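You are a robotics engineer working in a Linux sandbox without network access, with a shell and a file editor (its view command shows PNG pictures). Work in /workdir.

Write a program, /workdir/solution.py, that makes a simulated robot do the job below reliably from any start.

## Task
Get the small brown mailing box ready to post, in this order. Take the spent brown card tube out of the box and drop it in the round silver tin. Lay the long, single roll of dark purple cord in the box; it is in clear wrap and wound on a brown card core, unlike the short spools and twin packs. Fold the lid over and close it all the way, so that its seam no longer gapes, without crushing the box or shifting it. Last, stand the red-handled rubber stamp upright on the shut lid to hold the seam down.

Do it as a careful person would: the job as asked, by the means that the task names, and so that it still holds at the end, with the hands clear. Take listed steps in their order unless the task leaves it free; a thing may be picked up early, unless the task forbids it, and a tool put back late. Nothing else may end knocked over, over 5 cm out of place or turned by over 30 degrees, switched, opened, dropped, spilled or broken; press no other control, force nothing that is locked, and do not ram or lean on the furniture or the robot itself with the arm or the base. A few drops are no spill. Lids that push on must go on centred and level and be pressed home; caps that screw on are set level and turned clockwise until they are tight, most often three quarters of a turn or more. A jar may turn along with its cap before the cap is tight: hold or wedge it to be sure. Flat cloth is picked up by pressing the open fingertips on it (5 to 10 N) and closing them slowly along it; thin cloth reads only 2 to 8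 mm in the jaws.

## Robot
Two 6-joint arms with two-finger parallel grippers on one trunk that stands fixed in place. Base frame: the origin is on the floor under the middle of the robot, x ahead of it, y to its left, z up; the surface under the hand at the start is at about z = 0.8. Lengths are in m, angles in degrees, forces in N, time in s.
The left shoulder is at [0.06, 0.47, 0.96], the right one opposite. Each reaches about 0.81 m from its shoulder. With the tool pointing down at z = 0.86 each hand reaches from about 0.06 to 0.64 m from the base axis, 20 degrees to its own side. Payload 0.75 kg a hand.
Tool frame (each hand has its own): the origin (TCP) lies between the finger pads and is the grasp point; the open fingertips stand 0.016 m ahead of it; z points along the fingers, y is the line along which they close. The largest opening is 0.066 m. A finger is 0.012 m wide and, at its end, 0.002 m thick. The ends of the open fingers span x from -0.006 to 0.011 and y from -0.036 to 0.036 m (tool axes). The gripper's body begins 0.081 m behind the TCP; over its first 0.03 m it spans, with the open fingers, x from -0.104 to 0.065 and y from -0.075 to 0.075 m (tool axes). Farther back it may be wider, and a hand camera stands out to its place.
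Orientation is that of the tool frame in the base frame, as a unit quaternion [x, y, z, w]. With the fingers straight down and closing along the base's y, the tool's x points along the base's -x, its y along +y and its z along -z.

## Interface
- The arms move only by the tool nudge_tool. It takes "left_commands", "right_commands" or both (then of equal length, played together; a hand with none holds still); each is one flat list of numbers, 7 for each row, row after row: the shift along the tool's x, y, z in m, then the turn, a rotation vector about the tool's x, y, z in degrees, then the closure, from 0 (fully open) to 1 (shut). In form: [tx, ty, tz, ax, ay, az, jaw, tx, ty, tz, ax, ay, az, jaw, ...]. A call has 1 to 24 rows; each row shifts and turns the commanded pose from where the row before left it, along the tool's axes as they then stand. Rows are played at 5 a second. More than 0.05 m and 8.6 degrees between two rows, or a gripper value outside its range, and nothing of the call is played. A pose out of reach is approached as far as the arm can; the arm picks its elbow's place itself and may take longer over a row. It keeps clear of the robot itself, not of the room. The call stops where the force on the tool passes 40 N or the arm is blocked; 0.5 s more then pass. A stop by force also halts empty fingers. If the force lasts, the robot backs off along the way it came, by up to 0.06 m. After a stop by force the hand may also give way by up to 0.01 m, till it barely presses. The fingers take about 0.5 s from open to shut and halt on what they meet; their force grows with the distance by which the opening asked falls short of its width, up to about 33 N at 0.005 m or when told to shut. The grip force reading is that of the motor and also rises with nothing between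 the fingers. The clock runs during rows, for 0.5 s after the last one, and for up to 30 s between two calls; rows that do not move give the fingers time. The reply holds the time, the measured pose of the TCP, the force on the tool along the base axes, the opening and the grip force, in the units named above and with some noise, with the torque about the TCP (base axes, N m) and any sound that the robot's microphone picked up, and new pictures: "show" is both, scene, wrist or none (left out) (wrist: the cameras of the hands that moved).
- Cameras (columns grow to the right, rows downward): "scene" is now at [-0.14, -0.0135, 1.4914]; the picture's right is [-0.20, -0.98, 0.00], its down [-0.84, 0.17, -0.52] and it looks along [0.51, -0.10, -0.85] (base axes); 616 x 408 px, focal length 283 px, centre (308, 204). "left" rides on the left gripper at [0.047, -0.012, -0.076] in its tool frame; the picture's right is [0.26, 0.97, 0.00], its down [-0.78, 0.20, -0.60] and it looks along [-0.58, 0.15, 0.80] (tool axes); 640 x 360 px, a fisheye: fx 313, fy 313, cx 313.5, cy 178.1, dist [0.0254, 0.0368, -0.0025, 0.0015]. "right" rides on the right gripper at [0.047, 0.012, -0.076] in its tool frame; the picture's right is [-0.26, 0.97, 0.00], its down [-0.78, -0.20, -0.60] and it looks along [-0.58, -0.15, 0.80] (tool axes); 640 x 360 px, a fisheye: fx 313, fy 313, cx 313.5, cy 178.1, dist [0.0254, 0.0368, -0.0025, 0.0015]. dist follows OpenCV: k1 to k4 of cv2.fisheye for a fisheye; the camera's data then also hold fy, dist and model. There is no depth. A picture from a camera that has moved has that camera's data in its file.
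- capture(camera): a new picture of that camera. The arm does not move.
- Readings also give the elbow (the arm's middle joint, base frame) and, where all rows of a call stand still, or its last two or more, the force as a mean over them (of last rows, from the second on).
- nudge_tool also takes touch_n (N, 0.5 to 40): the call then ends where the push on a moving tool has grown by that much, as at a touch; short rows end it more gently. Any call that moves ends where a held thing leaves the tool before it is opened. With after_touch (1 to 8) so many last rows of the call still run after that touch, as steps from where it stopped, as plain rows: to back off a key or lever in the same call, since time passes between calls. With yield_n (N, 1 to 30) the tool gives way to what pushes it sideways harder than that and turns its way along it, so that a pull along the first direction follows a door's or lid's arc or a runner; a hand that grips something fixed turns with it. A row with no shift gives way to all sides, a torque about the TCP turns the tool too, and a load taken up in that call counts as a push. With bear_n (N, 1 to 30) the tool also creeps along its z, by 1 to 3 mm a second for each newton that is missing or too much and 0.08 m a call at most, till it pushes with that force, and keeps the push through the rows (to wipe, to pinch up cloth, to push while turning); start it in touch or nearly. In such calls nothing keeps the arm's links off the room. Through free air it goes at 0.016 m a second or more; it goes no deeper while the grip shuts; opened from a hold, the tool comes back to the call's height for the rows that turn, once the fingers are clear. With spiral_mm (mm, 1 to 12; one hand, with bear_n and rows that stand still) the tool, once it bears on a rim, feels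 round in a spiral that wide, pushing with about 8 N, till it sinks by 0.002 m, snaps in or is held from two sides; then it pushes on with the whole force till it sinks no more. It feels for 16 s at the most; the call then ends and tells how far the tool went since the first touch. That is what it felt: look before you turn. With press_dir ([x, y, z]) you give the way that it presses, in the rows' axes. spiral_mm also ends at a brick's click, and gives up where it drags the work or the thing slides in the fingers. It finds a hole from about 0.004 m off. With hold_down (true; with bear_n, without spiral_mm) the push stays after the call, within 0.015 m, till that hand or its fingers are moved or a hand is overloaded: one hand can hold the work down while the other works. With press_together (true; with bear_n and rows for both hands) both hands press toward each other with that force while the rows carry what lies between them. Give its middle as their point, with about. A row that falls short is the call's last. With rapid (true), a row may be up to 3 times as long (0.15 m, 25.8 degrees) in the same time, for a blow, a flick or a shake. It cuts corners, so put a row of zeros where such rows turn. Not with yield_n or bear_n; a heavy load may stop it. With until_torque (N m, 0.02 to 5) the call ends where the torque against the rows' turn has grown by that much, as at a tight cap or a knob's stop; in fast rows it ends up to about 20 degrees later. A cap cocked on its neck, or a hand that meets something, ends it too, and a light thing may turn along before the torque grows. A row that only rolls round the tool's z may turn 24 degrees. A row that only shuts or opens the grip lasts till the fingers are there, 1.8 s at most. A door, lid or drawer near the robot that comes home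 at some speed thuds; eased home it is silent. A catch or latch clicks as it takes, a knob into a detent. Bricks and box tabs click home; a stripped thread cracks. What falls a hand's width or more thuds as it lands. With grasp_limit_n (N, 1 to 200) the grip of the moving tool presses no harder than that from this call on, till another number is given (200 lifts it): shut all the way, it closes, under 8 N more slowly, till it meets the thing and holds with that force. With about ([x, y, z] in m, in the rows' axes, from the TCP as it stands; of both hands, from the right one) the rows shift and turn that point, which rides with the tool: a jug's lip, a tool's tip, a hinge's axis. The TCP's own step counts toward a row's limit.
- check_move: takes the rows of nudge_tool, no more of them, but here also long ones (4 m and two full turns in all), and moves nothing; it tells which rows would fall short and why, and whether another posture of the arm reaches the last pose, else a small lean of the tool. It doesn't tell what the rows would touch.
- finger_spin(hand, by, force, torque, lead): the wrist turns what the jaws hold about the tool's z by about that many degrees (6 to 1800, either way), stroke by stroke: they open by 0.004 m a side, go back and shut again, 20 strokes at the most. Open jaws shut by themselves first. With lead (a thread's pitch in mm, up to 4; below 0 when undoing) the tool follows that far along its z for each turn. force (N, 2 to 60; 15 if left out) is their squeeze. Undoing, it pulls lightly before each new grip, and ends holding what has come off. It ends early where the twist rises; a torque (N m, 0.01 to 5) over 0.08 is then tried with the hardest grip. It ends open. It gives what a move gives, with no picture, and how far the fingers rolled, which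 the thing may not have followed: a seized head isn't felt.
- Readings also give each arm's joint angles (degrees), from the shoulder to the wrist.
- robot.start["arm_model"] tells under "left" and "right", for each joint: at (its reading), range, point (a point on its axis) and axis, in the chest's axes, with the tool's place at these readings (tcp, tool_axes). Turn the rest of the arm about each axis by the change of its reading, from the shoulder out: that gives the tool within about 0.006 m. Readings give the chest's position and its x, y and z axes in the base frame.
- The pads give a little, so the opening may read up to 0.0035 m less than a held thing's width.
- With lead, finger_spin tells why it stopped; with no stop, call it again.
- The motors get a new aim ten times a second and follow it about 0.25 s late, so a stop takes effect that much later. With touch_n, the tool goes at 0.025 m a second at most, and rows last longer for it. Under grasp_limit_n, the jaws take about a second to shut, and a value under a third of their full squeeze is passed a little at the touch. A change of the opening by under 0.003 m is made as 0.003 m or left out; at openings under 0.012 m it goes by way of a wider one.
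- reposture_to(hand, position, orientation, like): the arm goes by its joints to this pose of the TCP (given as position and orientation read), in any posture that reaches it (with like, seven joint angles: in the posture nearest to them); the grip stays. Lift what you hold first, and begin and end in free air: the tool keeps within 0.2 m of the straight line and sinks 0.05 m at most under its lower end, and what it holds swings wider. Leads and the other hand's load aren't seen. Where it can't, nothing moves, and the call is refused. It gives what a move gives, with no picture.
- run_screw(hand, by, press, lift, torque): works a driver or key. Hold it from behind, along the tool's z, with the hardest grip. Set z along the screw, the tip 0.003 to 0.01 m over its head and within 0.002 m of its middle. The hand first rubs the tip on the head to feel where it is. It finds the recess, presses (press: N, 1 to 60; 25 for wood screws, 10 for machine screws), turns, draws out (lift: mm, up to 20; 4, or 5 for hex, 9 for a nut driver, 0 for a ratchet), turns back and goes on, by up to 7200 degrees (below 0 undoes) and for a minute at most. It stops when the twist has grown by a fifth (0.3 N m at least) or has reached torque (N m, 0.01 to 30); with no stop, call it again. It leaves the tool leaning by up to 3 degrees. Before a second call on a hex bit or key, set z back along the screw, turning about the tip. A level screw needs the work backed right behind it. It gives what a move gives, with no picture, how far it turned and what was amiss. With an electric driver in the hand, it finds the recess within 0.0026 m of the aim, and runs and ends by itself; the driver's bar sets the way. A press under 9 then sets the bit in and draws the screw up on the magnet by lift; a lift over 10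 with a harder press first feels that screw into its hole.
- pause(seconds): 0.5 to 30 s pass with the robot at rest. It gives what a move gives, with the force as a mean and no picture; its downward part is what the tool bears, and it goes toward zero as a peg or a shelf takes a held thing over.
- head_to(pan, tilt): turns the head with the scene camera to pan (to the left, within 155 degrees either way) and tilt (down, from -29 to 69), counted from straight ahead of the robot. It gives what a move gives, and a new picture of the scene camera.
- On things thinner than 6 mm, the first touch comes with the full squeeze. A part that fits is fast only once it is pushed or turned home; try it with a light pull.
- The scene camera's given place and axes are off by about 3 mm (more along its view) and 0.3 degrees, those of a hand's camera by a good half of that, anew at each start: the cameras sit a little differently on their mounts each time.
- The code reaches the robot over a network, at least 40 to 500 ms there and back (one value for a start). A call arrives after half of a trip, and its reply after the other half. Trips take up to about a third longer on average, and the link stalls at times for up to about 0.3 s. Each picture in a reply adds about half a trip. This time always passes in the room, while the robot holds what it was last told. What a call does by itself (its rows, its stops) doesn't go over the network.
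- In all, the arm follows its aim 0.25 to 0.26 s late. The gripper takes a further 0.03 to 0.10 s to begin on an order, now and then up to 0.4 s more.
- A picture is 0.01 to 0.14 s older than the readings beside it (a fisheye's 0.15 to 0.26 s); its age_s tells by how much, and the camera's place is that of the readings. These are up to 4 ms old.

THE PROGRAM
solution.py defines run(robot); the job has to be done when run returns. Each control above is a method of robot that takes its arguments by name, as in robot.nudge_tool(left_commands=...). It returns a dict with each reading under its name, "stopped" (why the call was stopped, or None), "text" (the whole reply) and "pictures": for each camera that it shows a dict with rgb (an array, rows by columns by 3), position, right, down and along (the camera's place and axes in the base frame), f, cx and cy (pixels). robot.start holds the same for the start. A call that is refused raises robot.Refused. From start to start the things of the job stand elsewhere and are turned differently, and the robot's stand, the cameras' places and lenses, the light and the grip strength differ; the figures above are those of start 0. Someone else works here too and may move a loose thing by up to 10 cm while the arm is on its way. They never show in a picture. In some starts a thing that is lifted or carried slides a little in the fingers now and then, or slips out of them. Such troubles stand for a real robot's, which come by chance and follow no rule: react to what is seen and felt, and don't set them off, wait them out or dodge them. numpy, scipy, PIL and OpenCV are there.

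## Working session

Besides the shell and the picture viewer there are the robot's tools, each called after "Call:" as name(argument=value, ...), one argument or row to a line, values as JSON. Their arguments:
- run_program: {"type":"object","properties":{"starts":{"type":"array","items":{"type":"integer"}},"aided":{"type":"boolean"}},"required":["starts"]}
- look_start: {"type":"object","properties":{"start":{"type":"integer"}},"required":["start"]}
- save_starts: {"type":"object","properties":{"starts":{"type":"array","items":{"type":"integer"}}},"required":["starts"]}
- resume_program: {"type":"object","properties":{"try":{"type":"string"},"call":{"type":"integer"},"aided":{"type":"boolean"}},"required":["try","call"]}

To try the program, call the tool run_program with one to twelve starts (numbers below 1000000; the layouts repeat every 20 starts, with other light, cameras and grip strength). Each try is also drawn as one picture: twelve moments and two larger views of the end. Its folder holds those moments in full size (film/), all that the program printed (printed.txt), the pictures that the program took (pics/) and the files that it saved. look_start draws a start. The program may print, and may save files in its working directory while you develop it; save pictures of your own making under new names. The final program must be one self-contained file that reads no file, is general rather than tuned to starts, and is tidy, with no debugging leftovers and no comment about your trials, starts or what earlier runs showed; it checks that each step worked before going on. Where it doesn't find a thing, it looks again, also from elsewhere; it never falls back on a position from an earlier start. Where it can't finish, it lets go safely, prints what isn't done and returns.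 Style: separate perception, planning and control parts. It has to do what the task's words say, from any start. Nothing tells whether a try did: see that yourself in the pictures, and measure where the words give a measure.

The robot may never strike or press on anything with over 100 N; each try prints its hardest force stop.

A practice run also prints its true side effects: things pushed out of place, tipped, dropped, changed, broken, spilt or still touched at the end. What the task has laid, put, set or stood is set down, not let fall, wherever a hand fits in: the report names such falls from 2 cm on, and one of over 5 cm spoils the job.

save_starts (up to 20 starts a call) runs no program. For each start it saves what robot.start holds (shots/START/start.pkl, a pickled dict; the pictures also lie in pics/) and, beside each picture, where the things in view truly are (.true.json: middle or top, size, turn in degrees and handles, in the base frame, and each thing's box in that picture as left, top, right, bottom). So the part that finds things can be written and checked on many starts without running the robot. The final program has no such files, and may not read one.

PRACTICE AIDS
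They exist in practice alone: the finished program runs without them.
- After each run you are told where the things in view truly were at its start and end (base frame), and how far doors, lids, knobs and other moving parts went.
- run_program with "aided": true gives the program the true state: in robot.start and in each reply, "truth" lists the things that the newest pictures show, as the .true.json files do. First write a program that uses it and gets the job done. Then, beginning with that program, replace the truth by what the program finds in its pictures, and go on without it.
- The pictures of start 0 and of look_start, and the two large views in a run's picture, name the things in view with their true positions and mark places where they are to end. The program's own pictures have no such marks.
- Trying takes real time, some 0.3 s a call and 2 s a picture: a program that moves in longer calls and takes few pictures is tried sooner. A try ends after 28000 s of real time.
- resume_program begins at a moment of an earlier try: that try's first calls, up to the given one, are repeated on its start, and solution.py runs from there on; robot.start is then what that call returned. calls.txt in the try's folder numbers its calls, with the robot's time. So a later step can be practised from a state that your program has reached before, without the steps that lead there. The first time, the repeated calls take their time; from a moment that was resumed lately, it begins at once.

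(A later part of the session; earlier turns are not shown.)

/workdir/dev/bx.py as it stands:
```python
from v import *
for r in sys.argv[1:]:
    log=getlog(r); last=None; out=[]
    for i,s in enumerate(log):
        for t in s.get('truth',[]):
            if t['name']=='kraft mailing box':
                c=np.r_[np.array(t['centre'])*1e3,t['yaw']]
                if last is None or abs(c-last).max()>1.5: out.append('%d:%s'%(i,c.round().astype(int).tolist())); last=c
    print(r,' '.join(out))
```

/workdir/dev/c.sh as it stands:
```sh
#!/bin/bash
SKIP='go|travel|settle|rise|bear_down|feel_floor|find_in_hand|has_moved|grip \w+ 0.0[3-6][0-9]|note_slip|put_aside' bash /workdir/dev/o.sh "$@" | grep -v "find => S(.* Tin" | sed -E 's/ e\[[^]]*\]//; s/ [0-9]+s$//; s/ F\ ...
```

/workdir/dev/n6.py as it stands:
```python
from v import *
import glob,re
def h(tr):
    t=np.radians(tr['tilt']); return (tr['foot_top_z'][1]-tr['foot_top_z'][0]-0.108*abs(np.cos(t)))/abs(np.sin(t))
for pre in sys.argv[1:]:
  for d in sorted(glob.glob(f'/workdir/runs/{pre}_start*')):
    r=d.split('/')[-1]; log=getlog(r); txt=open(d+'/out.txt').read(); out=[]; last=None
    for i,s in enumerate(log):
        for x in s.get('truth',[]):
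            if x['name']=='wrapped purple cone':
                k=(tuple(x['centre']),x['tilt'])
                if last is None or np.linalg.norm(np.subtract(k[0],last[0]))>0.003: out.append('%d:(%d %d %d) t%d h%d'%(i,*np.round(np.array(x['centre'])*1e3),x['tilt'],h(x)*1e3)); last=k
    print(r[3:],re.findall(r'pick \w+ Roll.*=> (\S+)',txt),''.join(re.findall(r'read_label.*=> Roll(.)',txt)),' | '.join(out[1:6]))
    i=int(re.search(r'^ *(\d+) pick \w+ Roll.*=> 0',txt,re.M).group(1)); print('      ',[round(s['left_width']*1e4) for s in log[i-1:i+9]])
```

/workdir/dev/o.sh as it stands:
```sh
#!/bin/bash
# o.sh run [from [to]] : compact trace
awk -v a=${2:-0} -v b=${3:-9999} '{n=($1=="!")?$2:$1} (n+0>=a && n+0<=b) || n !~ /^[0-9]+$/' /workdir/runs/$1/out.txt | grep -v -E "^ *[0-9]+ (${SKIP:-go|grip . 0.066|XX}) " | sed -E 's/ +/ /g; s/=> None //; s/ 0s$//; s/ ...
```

Call:
run_program(
  starts=[194,185,167,169,164,133,189,198],
  aided=true,
)

```text
start 194: the program ran to its end; ended at 238 s after 89 calls; force stops 0; side effects: none; picture: runs/040_start194/film.png
truly, at the start (base frame, m): spent card core middle [0.39, 0.0, 0.825], turned -90.0 degrees; scrap tin top [0.395, -0.237, 0.804], turned 3.0 degrees; wrapped purple cone middle [0.444, 0.176, 0.815], turned -90.0 degrees; mailing box top [0.39, 0.0, 0.804], turned 90.0 degrees; mailing box lid middle [0.318, 0.0, 0.901], turned to 110.0 degrees (shut 0.0, open 115.0); rubber stamp middle [0.451, -0.36, 0.839], turned 31.0 degrees; mailing box top top [0.314, 0.0, 0.905], turned 90.0 degrees; scrap tin middle [0.395, -0.237, 0.825], turned 3.0 degrees; kraft mailing box middle [0.39, 0.0, 0.821], turned 90.0 degrees; bench scale tare button middle [0.544, -0.255, 0.819], slid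 to -0.0 (shut 0.0, open 0.002); whale-fall blue cord spool middle [0.603, 0.089, 0.922], turned -90.0 degrees; prussian blue cord spool middle [0.603, 0.118, 0.922], turned -90.0 degrees; jade blue cord spool middle [0.603, 0.059, 0.922], turned -90.0 degrees; iceland blue cord spool middle [0.603, 0.148, 0.922], turned -90.0 degrees; navy twin pack middle [0.562, -0.06, 0.814], turned -93.0 degrees; kraft sample tray middle [0.62, 0.08, 0.944], turned -90.0 degrees
truly, at the end (base frame, m): spent card core middle [0.387, -0.237, 0.825], turned -177.0 degrees; scrap tin top [0.394, -0.236, 0.804], turned 4.0 degrees; wrapped purple cone middle [0.388, -0.008, 0.818], turned -178.0 degrees; mailing box top [0.392, 0.0, 0.804], turned 91.0 degrees; mailing box lid middle [0.401, 0.0, 0.842], turned to -0.0 degrees (shut 0.0, open 115.0); rubber stamp middle [0.413, 0.007, 0.883], turned 76.0 degrees; mailing box top top [0.407, 0.0, 0.844], turned 91.0 degrees; sponge middle [0.32, -0.6, 0.816]; scrap tin middle [0.394, -0.236, 0.825], turned 4.0 degrees; empty bobbin middle [0.535, 0.545, 0.822], turned 110.0 degrees; wrapped ivory spool middle [0.554, 0.444, 0.814], turned 46.0 degrees; wrapped coral spool middle [0.538, 0.336, 0.814], turned 72.0 degrees; wrapped lilac spool middle [0.527, 0.292, 0.814], turned 174.0 degrees; red cord sample sachet middle [0.55, -0.565, 0.801], turned -86.0 degrees; blue cord cone middle [0.605, 0.5, 0.862], turned -90.0 degrees; blossom twin pack middle [0.585, 0.389, 0.814], turned -52.0 degrees
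truly, parts that move: mailing box lid turns from 0 (shut) to 115 (open) degrees: 110 at the start, -0 to 115 on the way, -0 at the end; bench scale tare button slides from 0 (shut) to 2 (open) mm: -0 at the start, -0 to -0 on the way, -0 at the end; printer power switch turns from -12 (shut) to 12 (open) degrees: -12 at the start, -12 to -12 on the way, -12 at the end; print button slides from 0 (shut) to 2 (open) mm: -0 at the start, -0 to -0 on the way, -0 at the end
! 60 None ['heard: thud']
The box is ready to post.

start 185: the program ran to its end; ended at 214 s after 78 calls; force stops 0; side effects: none; picture: runs/040_start185/film.png
truly, at the start (base frame, m): spent card core middle [0.39, 0.1, 0.825], turned -90.0 degrees; scrap tin top [0.412, -0.088, 0.804], turned -139.0 degrees; wrapped purple cone middle [0.444, 0.276, 0.815], turned -90.0 degrees; mailing box top [0.39, 0.1, 0.804], turned 90.0 degrees; mailing box lid middle [0.318, 0.1, 0.901], turned to 110.0 degrees (shut 0.0, open 115.0); rubber stamp middle [0.3, -0.183, 0.839], turned 72.0 degrees; mailing box top top [0.314, 0.1, 0.905], turned 90.0 degrees; kraft mailing box middle [0.39, 0.1, 0.821], turned 90.0 degrees; scrap tin middle [0.412, -0.088, 0.825], turned -139.0 degrees; prussian blue cord spool middle [0.603, 0.218, 0.922], turned -90.0 degrees; whale-fall blue cord spool middle [0.603, 0.189, 0.922], turned -90.0 degrees; iceland blue cord spool middle [0.603, 0.248, 0.922], turned -90.0 degrees; jade blue cord spool middle [0.603, 0.159, 0.922], turned -90.0 degrees; wave blue cord spool middle [0.632, 0.218, 0.956], turned -90.0 degrees; moonlight blue cord spool middle [0.632, 0.188, 0.956], turned -90.0 degrees; sea blue cord spool middle [0.632, 0.247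, 0.956], turned -90.0 degrees
truly, at the end (base frame, m): spent card core middle [0.414, -0.091, 0.825], turned -40.0 degrees; scrap tin top [0.413, -0.086, 0.804], turned -140.0 degrees; mailing box top [0.392, 0.098, 0.804], turned 90.0 degrees; mailing box lid middle [0.401, 0.098, 0.842], turned to -0.0 degrees (shut 0.0, open 115.0); rubber stamp middle [0.413, 0.097, 0.883], turned 72.0 degrees; mailing box top top [0.407, 0.098, 0.844], turned 90.0 degrees; sponge middle [0.32, -0.5, 0.816]; spray bottle trigger middle [0.388, -0.707, 1.025], turned to -0.0 degrees (shut 0.0, open 20.0); spray bottle middle [0.42, -0.725, 0.935], turned -30.0 degrees; wrapped lilac spool middle [0.527, 0.391, 0.814], turned 174.0 degrees; wrapped coral spool middle [0.538, 0.436, 0.814], turned 72.0 degrees; red cord sample sachet middle [0.55, -0.465, 0.801], turned -86.0 degrees; green cord sample sachet middle [0.54, -0.545, 0.801], turned -96.0 degrees; wrapped ivory spool middle [0.554, 0.543, 0.814], turned 46.0 degrees; empty bobbin middle [0.535, 0.645, 0.822], turned 110.0 degrees; blossom twin pack middle [0.585, 0.489, 0.814], turned -52.0 degrees
truly, parts that move: mailing box lid turns from 0 (shut) to 115 (open) degrees: 110 at the start, -0 to 110.1 on the way, -0 at the end; bench scale tare button slides from 0 (shut) to 2 (open) mm: -0 at the start, -0 to -0 on the way, -0 at the end; spray bottle trigger turns from 0 (shut) to 20 (open) degrees: -0 at the start, -0 to -0 on the way, -0 at the end
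The box is ready to post.

start 167: the program ran to its end; ended at 236 s after 87 calls; force stops 0; side effects: none; picture: runs/040_start167/film.png
truly, at the start (base frame, m): spent card core middle [0.39, 0.0, 0.825], turned -90.0 degrees; scrap tin top [0.407, -0.234, 0.804], turned 25.0 degrees; wrapped purple cone middle [0.444, 0.176, 0.815], turned -90.0 degrees; mailing box top [0.39, 0.0, 0.804], turned 90.0 degrees; mailing box lid middle [0.318, 0.0, 0.901], turned to 110.0 degrees (shut 0.0, open 115.0); rubber stamp middle [0.313, -0.305, 0.839], turned 134.0 degrees; mailing box top top [0.314, 0.0, 0.905], turned 90.0 degrees; scrap tin middle [0.407, -0.234, 0.825], turned 25.0 degrees; kraft mailing box middle [0.39, 0.0, 0.821], turned 90.0 degrees; bench scale tare button middle [0.544, -0.255, 0.819], slid to -0.0 (shut 0.0, open 0.002); whale-fall blue cord spool middle [0.603, 0.089, 0.922], turned -90.0 degrees; prussian blue cord spool middle [0.603, 0.118, 0.922], turned -90.0 degrees; jade blue cord spool middle [0.603, 0.059, 0.922], turned -90.0 degrees; iceland blue cord spool middle [0.603, 0.148, 0.922], turned -90.0 degrees; navy twin pack middle [0.562, -0.06, 0.814], turned -93.0 degrees; kraft sample tray middle [0.62, 0.08, 0.944], turned -90.0 degrees
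truly, at the end (base frame, m): spent card core middle [0.4, -0.236, 0.825], turned 179.0 degrees; scrap tin top [0.407, -0.234, 0.804], turned 25.0 degrees; wrapped purple cone middle [0.394, 0.004, 0.818], turned 179.0 degrees; mailing box top [0.393, 0.001, 0.804], turned 89.0 degrees; mailing box lid middle [0.402, 0.001, 0.842], turned to -0.0 degrees (shut 0.0, open 115.0); rubber stamp middle [0.413, 0.002, 0.883], turned 164.0 degrees; mailing box top top [0.408, 0.001, 0.844], turned 89.0 degrees; sponge middle [0.32, -0.6, 0.816]; scrap tin middle [0.407, -0.234, 0.825], turned 25.0 degrees; wrapped ivory spool middle [0.554, 0.444, 0.814], turned 46.0 degrees; spray bottle trigger middle [0.388, -0.807, 1.025], turned to -0.0 degrees (shut 0.0, open 20.0); wrapped coral spool middle [0.538, 0.336, 0.814], turned 72.0 degrees; wrapped lilac spool middle [0.527, 0.292, 0.814], turned 174.0 degrees; blue cord cone middle [0.605, 0.5, 0.862], turned -90.0 degrees; blossom twin pack middle [0.585, 0.389, 0.814], turned -52.0 degrees; red cord sample sachet middle [0.55, -0.565, 0.801], turned -86.0 degrees
truly, parts that move: mailing box lid turns from 0 (shut) to 115 (open) degrees: 110 at the start, -0 to 110.5 on the way, -0 at the end; bench scale tare button slides from 0 (shut) to 2 (open) mm: -0 at the start, -0 to -0 on the way, -0 at the end; spray bottle trigger turns from 0 (shut) to 20 (open) degrees: -0 at the start, -0 to -0 on the way, -0 at the end
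! 60 None ['heard: thud']
The box is ready to post.

start 169: the program ran to its end; ended at 254 s after 87 calls; force stops 0; side effects: none; picture: runs/040_start169/film.png
truly, at the start (base frame, m): spent card core middle [0.39, 0.1, 0.825], turned -90.0 degrees; scrap tin top [0.448, -0.101, 0.804], turned 16.0 degrees; wrapped purple cone middle [0.444, 0.276, 0.815], turned -90.0 degrees; mailing box top [0.39, 0.1, 0.804], turned 90.0 degrees; mailing box lid middle [0.318, 0.1, 0.901], turned to 110.0 degrees (shut 0.0, open 115.0); rubber stamp middle [0.288, -0.133, 0.839], turned 130.0 degrees; mailing box top top [0.314, 0.1, 0.905], turned 90.0 degrees; kraft mailing box middle [0.39, 0.1, 0.821], turned 90.0 degrees; scrap tin middle [0.448, -0.101, 0.825], turned 16.0 degrees; jade blue cord spool middle [0.603, 0.159, 0.922], turned -90.0 degrees; whale-fall blue cord spool middle [0.603, 0.189, 0.922], turned -90.0 degrees; prussian blue cord spool middle [0.603, 0.218, 0.922], turned -90.0 degrees; iceland blue cord spool middle [0.603, 0.248, 0.922], turned -90.0 degrees; kraft sample tray middle [0.62, 0.18, 0.944], turned -90.0 degrees; moonlight blue cord spool middle [0.632, 0.188, 0.956], turned -90.0 degrees; wave blue cord spool middle [0.632, 0.218, 0.956], turned -90.0 degrees
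truly, at the end (base frame, m): spent card core middle [0.454, -0.095, 0.826], turned -146.0 degrees; scrap tin top [0.448, -0.101, 0.804], turned 16.0 degrees; mailing box top [0.392, 0.097, 0.804], turned 90.0 degrees; mailing box lid middle [0.401, 0.097, 0.842], turned to -0.0 degrees (shut 0.0, open 115.0); rubber stamp middle [0.407, 0.095, 0.883], turned 159.0 degrees; mailing box top top [0.407, 0.097, 0.844], turned 90.0 degrees; sponge middle [0.32, -0.5, 0.816]; spray bottle trigger middle [0.388, -0.707, 1.025], turned to -0.0 degrees (shut 0.0, open 20.0); spray bottle middle [0.42, -0.725, 0.935], turned -30.0 degrees; wrapped lilac spool middle [0.527, 0.391, 0.814], turned 174.0 degrees; wrapped coral spool middle [0.538, 0.436, 0.814], turned 72.0 degrees; red cord sample sachet middle [0.55, -0.465, 0.801], turned -86.0 degrees; green cord sample sachet middle [0.54, -0.545, 0.801], turned -96.0 degrees; wrapped ivory spool middle [0.554, 0.543, 0.814], turned 46.0 degrees; blossom twin pack middle [0.585, 0.489, 0.814], turned -52.0 degrees; yellow cord sample sachet middle [0.55, -0.625, 0.801], turned -81.0 degrees
truly, parts that move: mailing box lid turns from 0 (shut) to 115 (open) degrees: 110 at the start, -0 to 110.1 on the way, -0 at the end; bench scale tare button slides from 0 (shut) to 2 (open) mm: -0 at the start, -0 to -0 on the way, -0 at the end; spray bottle trigger turns from 0 (shut) to 20 (open) degrees: -0 at the start, -0 to -0 on the way, -0 at the end
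The box is ready to post.

start 164: the program ran to its end; ended at 226 s after 86 calls; force stops 0; side effects: none; picture: runs/040_start164/film.png
truly, at the start (base frame, m): spent card core middle [0.39, 0.0, 0.825], turned -90.0 degrees; scrap tin top [0.445, -0.243, 0.804], turned 166.0 degrees; wrapped purple cone middle [0.444, 0.176, 0.815], turned -90.0 degrees; mailing box top [0.39, 0.0, 0.804], turned 90.0 degrees; mailing box lid middle [0.318, 0.0, 0.901], turned to 110.0 degrees (shut 0.0, open 115.0); rubber stamp middle [0.368, -0.342, 0.839], turned -89.0 degrees; mailing box top top [0.314, 0.0, 0.905], turned 90.0 degrees; kraft mailing box middle [0.39, 0.0, 0.821], turned 90.0 degrees; scrap tin middle [0.445, -0.243, 0.825], turned 166.0 degrees; bench scale tare button middle [0.544, -0.255, 0.819], slid to -0.0 (shut 0.0, open 0.002); jade blue cord spool middle [0.603, 0.059, 0.922], turned -90.0 degrees; whale-fall blue cord spool middle [0.603, 0.089, 0.922], turned -90.0 degrees; prussian blue cord spool middle [0.603, 0.118, 0.922], turned -90.0 degrees; iceland blue cord spool middle [0.603, 0.148, 0.922], turned -90.0 degrees; kraft sample tray middle [0.62, 0.08, 0.944], turned -90.0 degrees; moonlight blue cord spool middle [0.632, 0.088, 0.956], turned -90.0 degrees
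truly, at the end (base frame, m): spent card core middle [0.436, -0.243, 0.825], turned 165.0 degrees; scrap tin top [0.442, -0.241, 0.804], turned 166.0 degrees; wrapped purple cone middle [0.388, 0.003, 0.818], turned -176.0 degrees; mailing box top [0.391, 0.001, 0.804], turned 90.0 degrees; mailing box lid middle [0.4, 0.001, 0.842], turned to -0.0 degrees (shut 0.0, open 115.0); rubber stamp middle [0.412, 0.008, 0.883], turned -59.0 degrees; mailing box top top [0.406, 0.001, 0.844], turned 90.0 degrees; sponge middle [0.32, -0.6, 0.816]; spray bottle trigger middle [0.388, -0.807, 1.025], turned to -0.0 degrees (shut 0.0, open 20.0); scrap tin middle [0.442, -0.241, 0.825], turned 166.0 degrees; wrapped ivory spool middle [0.554, 0.443, 0.814], turned 46.0 degrees; wrapped coral spool middle [0.538, 0.336, 0.814], turned 72.0 degrees; wrapped lilac spool middle [0.527, 0.291, 0.814], turned 174.0 degrees; red cord sample sachet middle [0.55, -0.565, 0.801], turned -86.0 degrees; blue cord cone middle [0.605, 0.5, 0.862], turned -90.0 degrees; blossom twin pack middle [0.585, 0.389, 0.814], turned -52.0 degrees
truly, parts that move: mailing box lid turns from 0 (shut) to 115 (open) degrees: 110 at the start, -0 to 110.2 on the way, -0 at the end; bench scale tare button slides from 0 (shut) to 2 (open) mm: -0 at the start, -0 to -0 on the way, -0 at the end; spray bottle trigger turns from 0 (shut) to 20 (open) degrees: -0 at the start, -0 to -0 on the way, -0 at the end
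! 59 None ['heard: thud']
The box is ready to post.

start 133: the program ran to its end; ended at 231 s after 84 calls; force stops 0; side effects: none; picture: runs/040_start133/film.png
truly, at the start (base frame, m): spent card core middle [0.39, 0.0, 0.825], turned -90.0 degrees; scrap tin top [0.463, -0.257, 0.804], turned 7.0 degrees; wrapped purple cone middle [0.444, 0.176, 0.815], turned -90.0 degrees; mailing box top [0.39, 0.0, 0.804], turned 90.0 degrees; mailing box lid middle [0.318, 0.0, 0.901], turned to 110.0 degrees (shut 0.0, open 115.0); rubber stamp middle [0.343, -0.354, 0.839], turned -114.0 degrees; mailing box top top [0.314, 0.0, 0.905], turned 90.0 degrees; scrap tin middle [0.463, -0.257, 0.825], turned 7.0 degrees; kraft mailing box middle [0.39, 0.0, 0.821], turned 90.0 degrees; bench scale tare button middle [0.544, -0.255, 0.819], slid to -0.0 (shut 0.0, open 0.002); jade blue cord spool middle [0.603, 0.059, 0.922], turned -90.0 degrees; whale-fall blue cord spool middle [0.603, 0.089, 0.922], turned -90.0 degrees; prussian blue cord spool middle [0.603, 0.118, 0.922], turned -90.0 degrees; iceland blue cord spool middle [0.603, 0.148, 0.922], turned -90.0 degrees; navy twin pack middle [0.562, -0.06, 0.814], turned -93.0 degrees; kraft sample tray middle [0.62, 0.08, 0.944], turned -90.0 degrees
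truly, at the end (base frame, m): spent card core middle [0.457, -0.259, 0.825], turned 180.0 degrees; scrap tin top [0.463, -0.257, 0.804], turned 6.0 degrees; mailing box top [0.393, -0.002, 0.804], turned 90.0 degrees; mailing box lid middle [0.402, -0.002, 0.842], turned to -0.0 degrees (shut 0.0, open 115.0); rubber stamp middle [0.411, -0.001, 0.883], turned -83.0 degrees; mailing box top top [0.408, -0.002, 0.844], turned 90.0 degrees; sponge middle [0.32, -0.6, 0.816]; spray bottle trigger middle [0.388, -0.807, 1.025], turned to -0.0 degrees (shut 0.0, open 20.0); scrap tin middle [0.463, -0.257, 0.825], turned 6.0 degrees; wrapped ivory spool middle [0.554, 0.444, 0.814], turned 46.0 degrees; wrapped coral spool middle [0.538, 0.336, 0.814], turned 72.0 degrees; wrapped lilac spool middle [0.527, 0.292, 0.814], turned 174.0 degrees; red cord sample sachet middle [0.55, -0.565, 0.801], turned -86.0 degrees; blue cord cone middle [0.605, 0.5, 0.862], turned -90.0 degrees; blossom twin pack middle [0.585, 0.389, 0.814], turned -52.0 degrees; green cord sample sachet middle [0.54, -0.645, 0.801], turned -96.0 degrees
truly, parts that move: mailing box lid turns from 0 (shut) to 115 (open) degrees: 110 at the start, -0 to 110.2 on the way, -0 at the end; bench scale tare button slides from 0 (shut) to 2 (open) mm: -0 at the start, -0 to -0 on the way, -0 at the end; spray bottle trigger turns from 0 (shut) to 20 (open) degrees: -0 at the start, -0 to -0 on the way, -0 at the end
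The box is ready to post.

start 189: the program ran to its end; ended at 217 s after 88 calls; force stops 0; side effects: none; picture: runs/040_start189/film.png
truly, at the start (base frame, m): spent card core middle [0.39, 0.1, 0.825], turned -90.0 degrees; scrap tin top [0.448, -0.101, 0.804], turned 16.0 degrees; wrapped purple cone middle [0.444, 0.276, 0.815], turned -90.0 degrees; mailing box top [0.39, 0.1, 0.804], turned 90.0 degrees; mailing box lid middle [0.318, 0.1, 0.901], turned to 110.0 degrees (shut 0.0, open 115.0); rubber stamp middle [0.288, -0.133, 0.839], turned 130.0 degrees; mailing box top top [0.314, 0.1, 0.905], turned 90.0 degrees; scrap tin middle [0.448, -0.101, 0.825], turned 16.0 degrees; kraft mailing box middle [0.39, 0.1, 0.821], turned 90.0 degrees; whale-fall blue cord spool middle [0.603, 0.189, 0.922], turned -90.0 degrees; jade blue cord spool middle [0.603, 0.159, 0.922], turned -90.0 degrees; prussian blue cord spool middle [0.603, 0.218, 0.922], turned -90.0 degrees; bench scale tare button middle [0.544, -0.155, 0.819], slid to -0.0 (shut 0.0, open 0.002); iceland blue cord spool middle [0.603, 0.248, 0.922], turned -90.0 degrees; moonlight blue cord spool middle [0.632, 0.188, 0.956], turned -90.0 degrees; kraft sample tray middle [0.62, 0.18, 0.944], turned -90.0 degrees
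truly, at the end (base frame, m): spent card core middle [0.441, -0.118, 0.825], turned -22.0 degrees; mailing box top [0.393, 0.098, 0.804], turned 90.0 degrees; mailing box lid middle [0.402, 0.098, 0.842], turned to -0.0 degrees (shut 0.0, open 115.0); rubber stamp middle [0.41, 0.097, 0.883], turned 160.0 degrees; mailing box top top [0.408, 0.098, 0.844], turned 90.0 degrees; sponge middle [0.32, -0.5, 0.816]; spray bottle trigger middle [0.388, -0.707, 1.025], turned to -0.0 degrees (shut 0.0, open 20.0); spray bottle middle [0.42, -0.725, 0.935], turned -30.0 degrees; wrapped lilac spool middle [0.527, 0.391, 0.814], turned 174.0 degrees; wrapped coral spool middle [0.538, 0.436, 0.814], turned 72.0 degrees; red cord sample sachet middle [0.55, -0.465, 0.801], turned -86.0 degrees; green cord sample sachet middle [0.54, -0.545, 0.801], turned -96.0 degrees; wrapped ivory spool middle [0.554, 0.543, 0.814], turned 46.0 degrees; yellow cord sample sachet middle [0.55, -0.625, 0.801], turned -81.0 degrees; blossom twin pack middle [0.585, 0.489, 0.814], turned -52.0 degrees
truly, parts that move: mailing box lid turns from 0 (shut) to 115 (open) degrees: 110 at the start, -0 to 110.2 on the way, -0 at the end; bench scale tare button slides from 0 (shut) to 2 (open) mm: -0 at the start, -0 to -0 on the way, -0 at the end; spray bottle trigger turns from 0 (shut) to 20 (open) degrees: -0 at the start, -0 to -0 on the way, -0 at the end
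The box is ready to post.

start 198: the program ran to its end; ended at 382 s after 141 calls; force stops 3, the hardest at 40 N; side effects: mailer tipped; mailer was pushed out of place; scrap tin was pushed out of place; picture: runs/040_start198/film.png
truly, at the start (base frame, m): spent card core middle [0.39, 0.05, 0.825], turned -90.0 degrees; scrap tin top [0.421, -0.076, 0.804], turned 13.0 degrees; wrapped purple cone middle [0.444, 0.226, 0.815], turned -90.0 degrees; mailing box top [0.39, 0.05, 0.804], turned 90.0 degrees; mailing box lid middle [0.318, 0.05, 0.901], turned to 110.0 degrees (shut 0.0, open 115.0); rubber stamp middle [0.38, -0.212, 0.839], turned 82.0 degrees; mailing box top top [0.314, 0.05, 0.905], turned 90.0 degrees; scrap tin middle [0.421, -0.076, 0.825], turned 13.0 degrees; kraft mailing box middle [0.39, 0.05, 0.821], turned 90.0 degrees; prussian blue cord spool middle [0.603, 0.168, 0.922], turned -90.0 degrees; whale-fall blue cord spool middle [0.603, 0.139, 0.922], turned -90.0 degrees; iceland blue cord spool middle [0.603, 0.198, 0.922], turned -90.0 degrees; jade blue cord spool middle [0.603, 0.109, 0.922], turned -90.0 degrees; wave blue cord spool middle [0.632, 0.168, 0.956], turned -90.0 degrees; moonlight blue cord spool middle [0.632, 0.138, 0.956], turned -90.0 degrees; sea blue cord spool middle [0.632, 0.197, 0.956], turned -90.0 degrees
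truly, at the end (base frame, m): spent card core middle [0.406, -0.141, 0.825], turned -128.0 degrees; wrapped purple cone middle [0.283, 0.188, 0.816], turned 164.0 degrees; mailing box top [0.345, 0.107, 0.852], turned 82.0 degrees; mailing box lid middle [0.245, 0.122, 0.802], turned to 91.7 degrees (shut 0.0, open 115.0); rubber stamp middle [0.38, -0.212, 0.839], turned 82.0 degrees; mailing box top top [0.239, 0.123, 0.8], turned 82.0 degrees; sponge middle [0.32, -0.55, 0.816]; spray bottle trigger middle [0.388, -0.757, 1.025], turned to -0.0 degrees (shut 0.0, open 20.0); wrapped coral spool middle [0.538, 0.386, 0.814], turned 72.0 degrees; wrapped lilac spool middle [0.527, 0.341, 0.814], turned 174.0 degrees; wrapped ivory spool middle [0.554, 0.493, 0.814], turned 46.0 degrees; kraft mailing box middle [0.329, 0.11, 0.853], turned 82.0 degrees; empty bobbin middle [0.535, 0.595, 0.822], turned 110.0 degrees; red cord sample sachet middle [0.55, -0.515, 0.801], turned -86.0 degrees; spray bottle middle [0.42, -0.775, 0.935], turned -30.0 degrees; empty bobbin middle [0.525, 0.64, 0.822], turned 70.0 degrees
truly, parts that move: mailing box lid turns from 0 (shut) to 115 (open) degrees: 110 at the start, 91.2 to 111.8 on the way, 91.7 at the end; bench scale tare button slides from 0 (shut) to 2 (open) mm: -0 at the start, -0 to -0 on the way, -0 at the end; spray bottle trigger turns from 0 (shut) to 20 (open) degrees: -0 at the start, -0 to -0 on the way, -0 at the end; printer power switch turns from -12 (shut) to 12 (open) degrees: -12 at the start, -12 to -12 on the way, -12 at the end
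! 75 stopped in row 4 (left hand): the force on the tool passed its limit at 40 N (the readings are from after the stop); the commanded pose is now the measured one []
! 82 stopped in row 3 (left hand): the force on the tool passed its limit at 40 N (the readings are from after the stop); the commanded pose is now the measured one []
! 87 stopped in row 3 (left hand): the force on the tool passed its limit at 40 N (the readings are from after the stop); the commanded pose is now the measured one []
Stopped: the mailing box is nowhere to be seen.
Not done: lay the roll of cord in the box; close the lid; stand the stamp on the lid.
```

```bash
cd /workdir; bash dev/c.sh 040_start198 35 95
```

```text
 38 grip L 0 28.000 at [.4333 .2309 .8184] w.042
 39 pick L 0 => .042
 42 align => S(.00 Box[.3878 .0526] yaw 1.9 lid 110.6) d[0 -0 1]
 43 find => S(.20 Box[.3788 .043] yaw -11.5 lid 94.8)
 46 find => S(.90 Box[.3671 -.0148] yaw -10.1 lid 110.6)
 51 align => S(.02 Box[.3667 -.0148] yaw -9.6 lid 110.6) d[8 1 2]
 52 find => S(.71 Box[.3614 -.0181] yaw -8.5 lid 110.5)
 54 align => S(.03 Box[.3611 -.018] yaw -8.0 lid 110.6) d[9 1 2]
 55 find => S(.75 Box[.3555 -.0122] yaw -7.7 lid 109.4)
 57 align => S(.03 Box[.3553 -.0122] yaw -7.5 lid 110.6) d[7 1 2]
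 58 find => S(.80 Box[.3523 -.0065] yaw -6.8 lid 110.3)
 60 align => S(.03 Box[.3521 -.0065] yaw -6.3 lid 110.6) d[6 1 2]
 61 find => S(.76 Box[.3513 .0014] yaw -5.3 lid 111.7)
 61 put L <-85,10,-16> => False
 65 lower L ([.361 .152 .822] <-94,11,-8>) => False
 69 lower L ([.361 .152 .822] <-94,11,-8>) => False
! 75 stopped in row 4 (L hand): the force on the tool passed its limit at 40 N (the readings are from after the stop)
 77 lower L ([.361 .152 .822] <-94,11,-8>) => False
! 82 stopped in row 3 (L hand): the force on the tool passed its limit at 40 N (the readings are from after the stop)
 84 lower L ([.361 .152 .822] <-94,11,-8>) => False
! 87 stopped in row 3 (L hand): the force on the tool passed its limit at 40 N (the readings are from after the stop)
 89 lower L ([.361 .152 .822] <-94,11,-8>) => False
 89 put L <-95,10,-8> => False
 89 put L <-95,11,-8> => False
Stopped: the mailing box is nowhere to be seen.
Not done: lay the roll of cord in the box; close the lid; stand the stamp on the lid.
```

```bash
cd /workdir/dev; python3 n6.py 040; python3 bx.py 040_start198
```

```text
_start133 ['0.043'] ^^ 39:(444 173 815) t91 h33 | 40:(447 171 841) t91 h33 | 41:(440 163 842) t92 h43 | 42:(398 0 877) t93 h43 | 45:(392 -2 864) t93 h43
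       [425, 425, 425, 425, 425, 425, 425, 425, 499, 505]
_start164 ['0.042'] ^^ 42:(444 172 815) t91 h36 | 43:(446 171 841) t91 h36 | 44:(436 162 839) t92 h41 | 45:(408 3 879) t93 h39 | 48:(401 1 867) t92 h41
       [420, 420, 420, 420, 420, 420, 420, 420, 498, 498]
_start167 ['0.043'] ^^ 41:(448 170 841) t91 h34 | 42:(438 163 842) t91 h39 | 43:(413 4 886) t92 h38 | 46:(407 5 883) t91 h41 | 47:(406 4 876) t91 h39
       [426, 426, 426, 426, 426, 426, 426, 424, 424, 424]
_start169 ['0.043'] ^^ 41:(447 273 843) t91 h33 | 42:(434 265 839) t95 h42 | 43:(390 92 874) t95 h43 | 44:(390 92 871) t95 h43 | 46:(386 91 862) t95 h43
       [429, 426, 426, 426, 426, 426, 426, 426, 492, 498]
_start185 ['0.043'] ^^ 35:(444 273 815) t91 h33 | 36:(446 273 841) t91 h33 | 37:(430 260 841) t92 h39 | 38:(404 97 883) t92 h40 | 41:(401 98 870) t92 h40
       [426, 426, 426, 426, 426, 426, 426, 426, 496, 496]
_start189 ['0.043'] ^^ 46:(445 274 843) t91 h33 | 47:(431 264 841) t92 h44 | 48:(392 99 875) t93 h44 | 51:(388 97 864) t92 h45 | 52:(377 99 824) t92 h44
       [426, 426, 426, 426, 426, 426, 426, 426, 488, 497]
_start194 ['0.044'] ^^ 43:(445 170 818) t91 h47 | 44:(448 169 842) t91 h47 | 45:(432 161 838) t94 h40 | 46:(399 -8 879) t94 h41 | 49:(394 -9 865) t94 h41
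       [441, 441, 441, 441, 441, 441, 441, 441, 511, 511]
_start198 ['0.042'] ^ 39:(448 222 841) t91 h34 | 40:(446 217 845) t91 h47 | 41:(400 65 853) t28 h54 | 44:(371 291 1004) t34 h56 | 45:(218 450 1017) t34 h54
       [421, 421, 407, 291, 291, 291, 291, 291, 291, 291]
040_start198 0:[390, 50, 821, 90] 41:[368, -17, 821, 79] 50:[361, -21, 821, 80] 53:[355, -15, 821, 81] 56:[352, -10, 821, 82] 59:[349, -3, 826, 83] 61:[350, -2, 822, 83] 62:[368, 133, 821, 107] 71:[368, 135, 821, 107] 79:[368, 137, 821, 108] 90:[320, 119, 853, 87] 91:[320, 116, 853, 86] 93:[322, 114, 853, 85] 97:[329, 110, 853, 82]
```

```bash
cd /workdir; bash dev/c.sh 040_start198 0 42; sed -n 36,64p runs/040_start198/calls.txt | cut -c1-260; ls runs/040_start198/pics | sed -n 1,80p | tr '\n' ' '
```

```text
 3 find => S(.84 Box[.3878 .0526] yaw 1.9 lid 108.6)
 3 find => S(.92 Stamp[.3809 -.2101 .8] z[-0 -0 1])
 3 find => S(.87 Roll?[.4336 .2214 .8152] z[1 -.01 -0])
 6 find => S(.88 Box[.3885 .0524] yaw 1.7 lid 109.2)
 6 align => S(.79 Box[.3878 .0525] yaw 1.6 lid 111.1) d[-2 2 -3]
 8 align => S(.96 Box[.3876 .0521] yaw 1.5 lid 110.5) d[-1 0 1]
 8 find => S(.85 Tube[.3876 .0532 .8251] z[-.01 .01 1])
 8 plan_move => T(10.9 R ([.389 .047 .846] <105,34,0>) -> ([.423 -.072 .861] <45,10,0>) Tin)
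 11 align => S(.91 Tube[.3875 .0529 .8251] z[-.01 .01 1]) d[-1 1 -0]
 14 grip R 0 6.000 at [.3899 .0488 .8463] w.022
 15 pick R Tube ([.389 .047 .846] <105,34,0>) 0 => .022
 17 align => S(.60 Tin[.4208 -.0745 .8] z[0 0 1]) d[-1 0 1]
 19 lower R ([.424 -.07 .862] <45,10,0>) => True
 21 put R <45,10,0> => True
 22 find => S(.88 Box[.3877 .0524] yaw 1.6 lid 108.8)
 26 align => S(.59 Tin[.4206 -.0747 .8] z[0 0 1]) d[0 -1 -2]
 26 find => S(.98 Tube[.4147 -.0815 .8249] z[-.01 -0 1])
 30 find => S(.86 Box[.3874 .0526] yaw 1.9 lid 108.4)
 30 align => S(.86 Box[.3879 .0526] yaw 1.7 lid 110.6) d[-5 11 -3]
 32 find => S(.80 Roll?[.4297 .2252 .8149] z[1 .05 -0])
 32 read_label Roll?[.4297 .2252 .8149] z[1 .05 -0] => Roll^[.4297 .2252 .8149] z[-1 -.05 0]
 32 plan_move => T(8.4 L ([.429 .232 .82] <3,10,0>) -> ([.381 .064 .83] <-85,10,-16>) Box)
 34 align => S(.91 Roll^[.43 .225 .8149] z[-1 -.04 0]) d[-2 1 2]
 38 grip L 0 28.000 at [.4333 .2309 .8184] w.042
 39 pick L 0 => .042
 42 align => S(.00 Box[.3878 .0526] yaw 1.9 lid 110.6) d[0 -0 1]
Stopped: the mailing box is nowhere to be seen.
Not done: lay the roll of cord in the box; close the lid; stand the stamp on the lid.
36 108.2 s nudge_tool
37 111.2 s nudge_tool
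38 113.2 s nudge_tool
39 114.9 s nudge_tool
40 120.2 s nudge_tool
41 124.8 s nudge_tool
42 125.9 s nudge_tool
43 127.5 s head_to
44 133.9 s nudge_tool
45 138.6 s nudge_tool
46 140.0 s head_to
47 146.0 s nudge_tool
48 151.8 s nudge_tool
49 157.4 s nudge_tool
50 160.1 s nudge_tool
51 161.1 s nudge_tool
52 162.8 s head_to
53 164.6 s nudge_tool
54 165.7 s nudge_tool
55 167.4 s head_to
56 169.3 s nudge_tool
57 170.3 s nudge_tool
58 172.0 s head_to
59 173.8 s nudge_tool
60 174.8 s nudge_tool
61 176.5 s head_to
62 182.5 s nudge_tool
63 183.5 s nudge_tool
64 185.0 s nudge_tool
000_left.json 000_left.png 000_right.json 000_right.png 000_scene.json 000_scene.png 004_scene.json 004_scene.png 007_right.json 007_right.png 008_scene.json 008_scene.png 010_right.json 010_right.png 014_right.json 014_right.png 022_right.json 022_right.png 028_scene.json 028_scene.png 029_scene.json 029_scene.png 032_right.json 032_right.png 036_left.json 036_left.png 037_scene.json 037_scene.png 040_left.json 040_left.png 043_left.json 043_left.png 053_left.json 053_left.png 054_scene.json 054_scene.png 058_scene.json 058_scene.png 065_left.json 065_left.png 066_scene.json 066_scene.png 068_left.json 068_left.png 069_scene.json 069_scene.png 071_left.json 071_left.png 072_scene.json 072_scene.png 074_left.json 074_left.png 075_scene.json 075_scene.png 077_left.json 077_left.png 082_left.json 082_left.png 086_left.json 086_left.png 095_left.json 095_left.png 103_left.json 103_left.png 110_left.json 110_left.png 118_scene.json 118_scene.png 120_scene.json 120_scene.png 121_scene.json 121_scene.png 122_scene.json 122_scene.png 125_left.json 125_left.png 128_left.json 128_left.png 131_right.json 131_right.png 
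```

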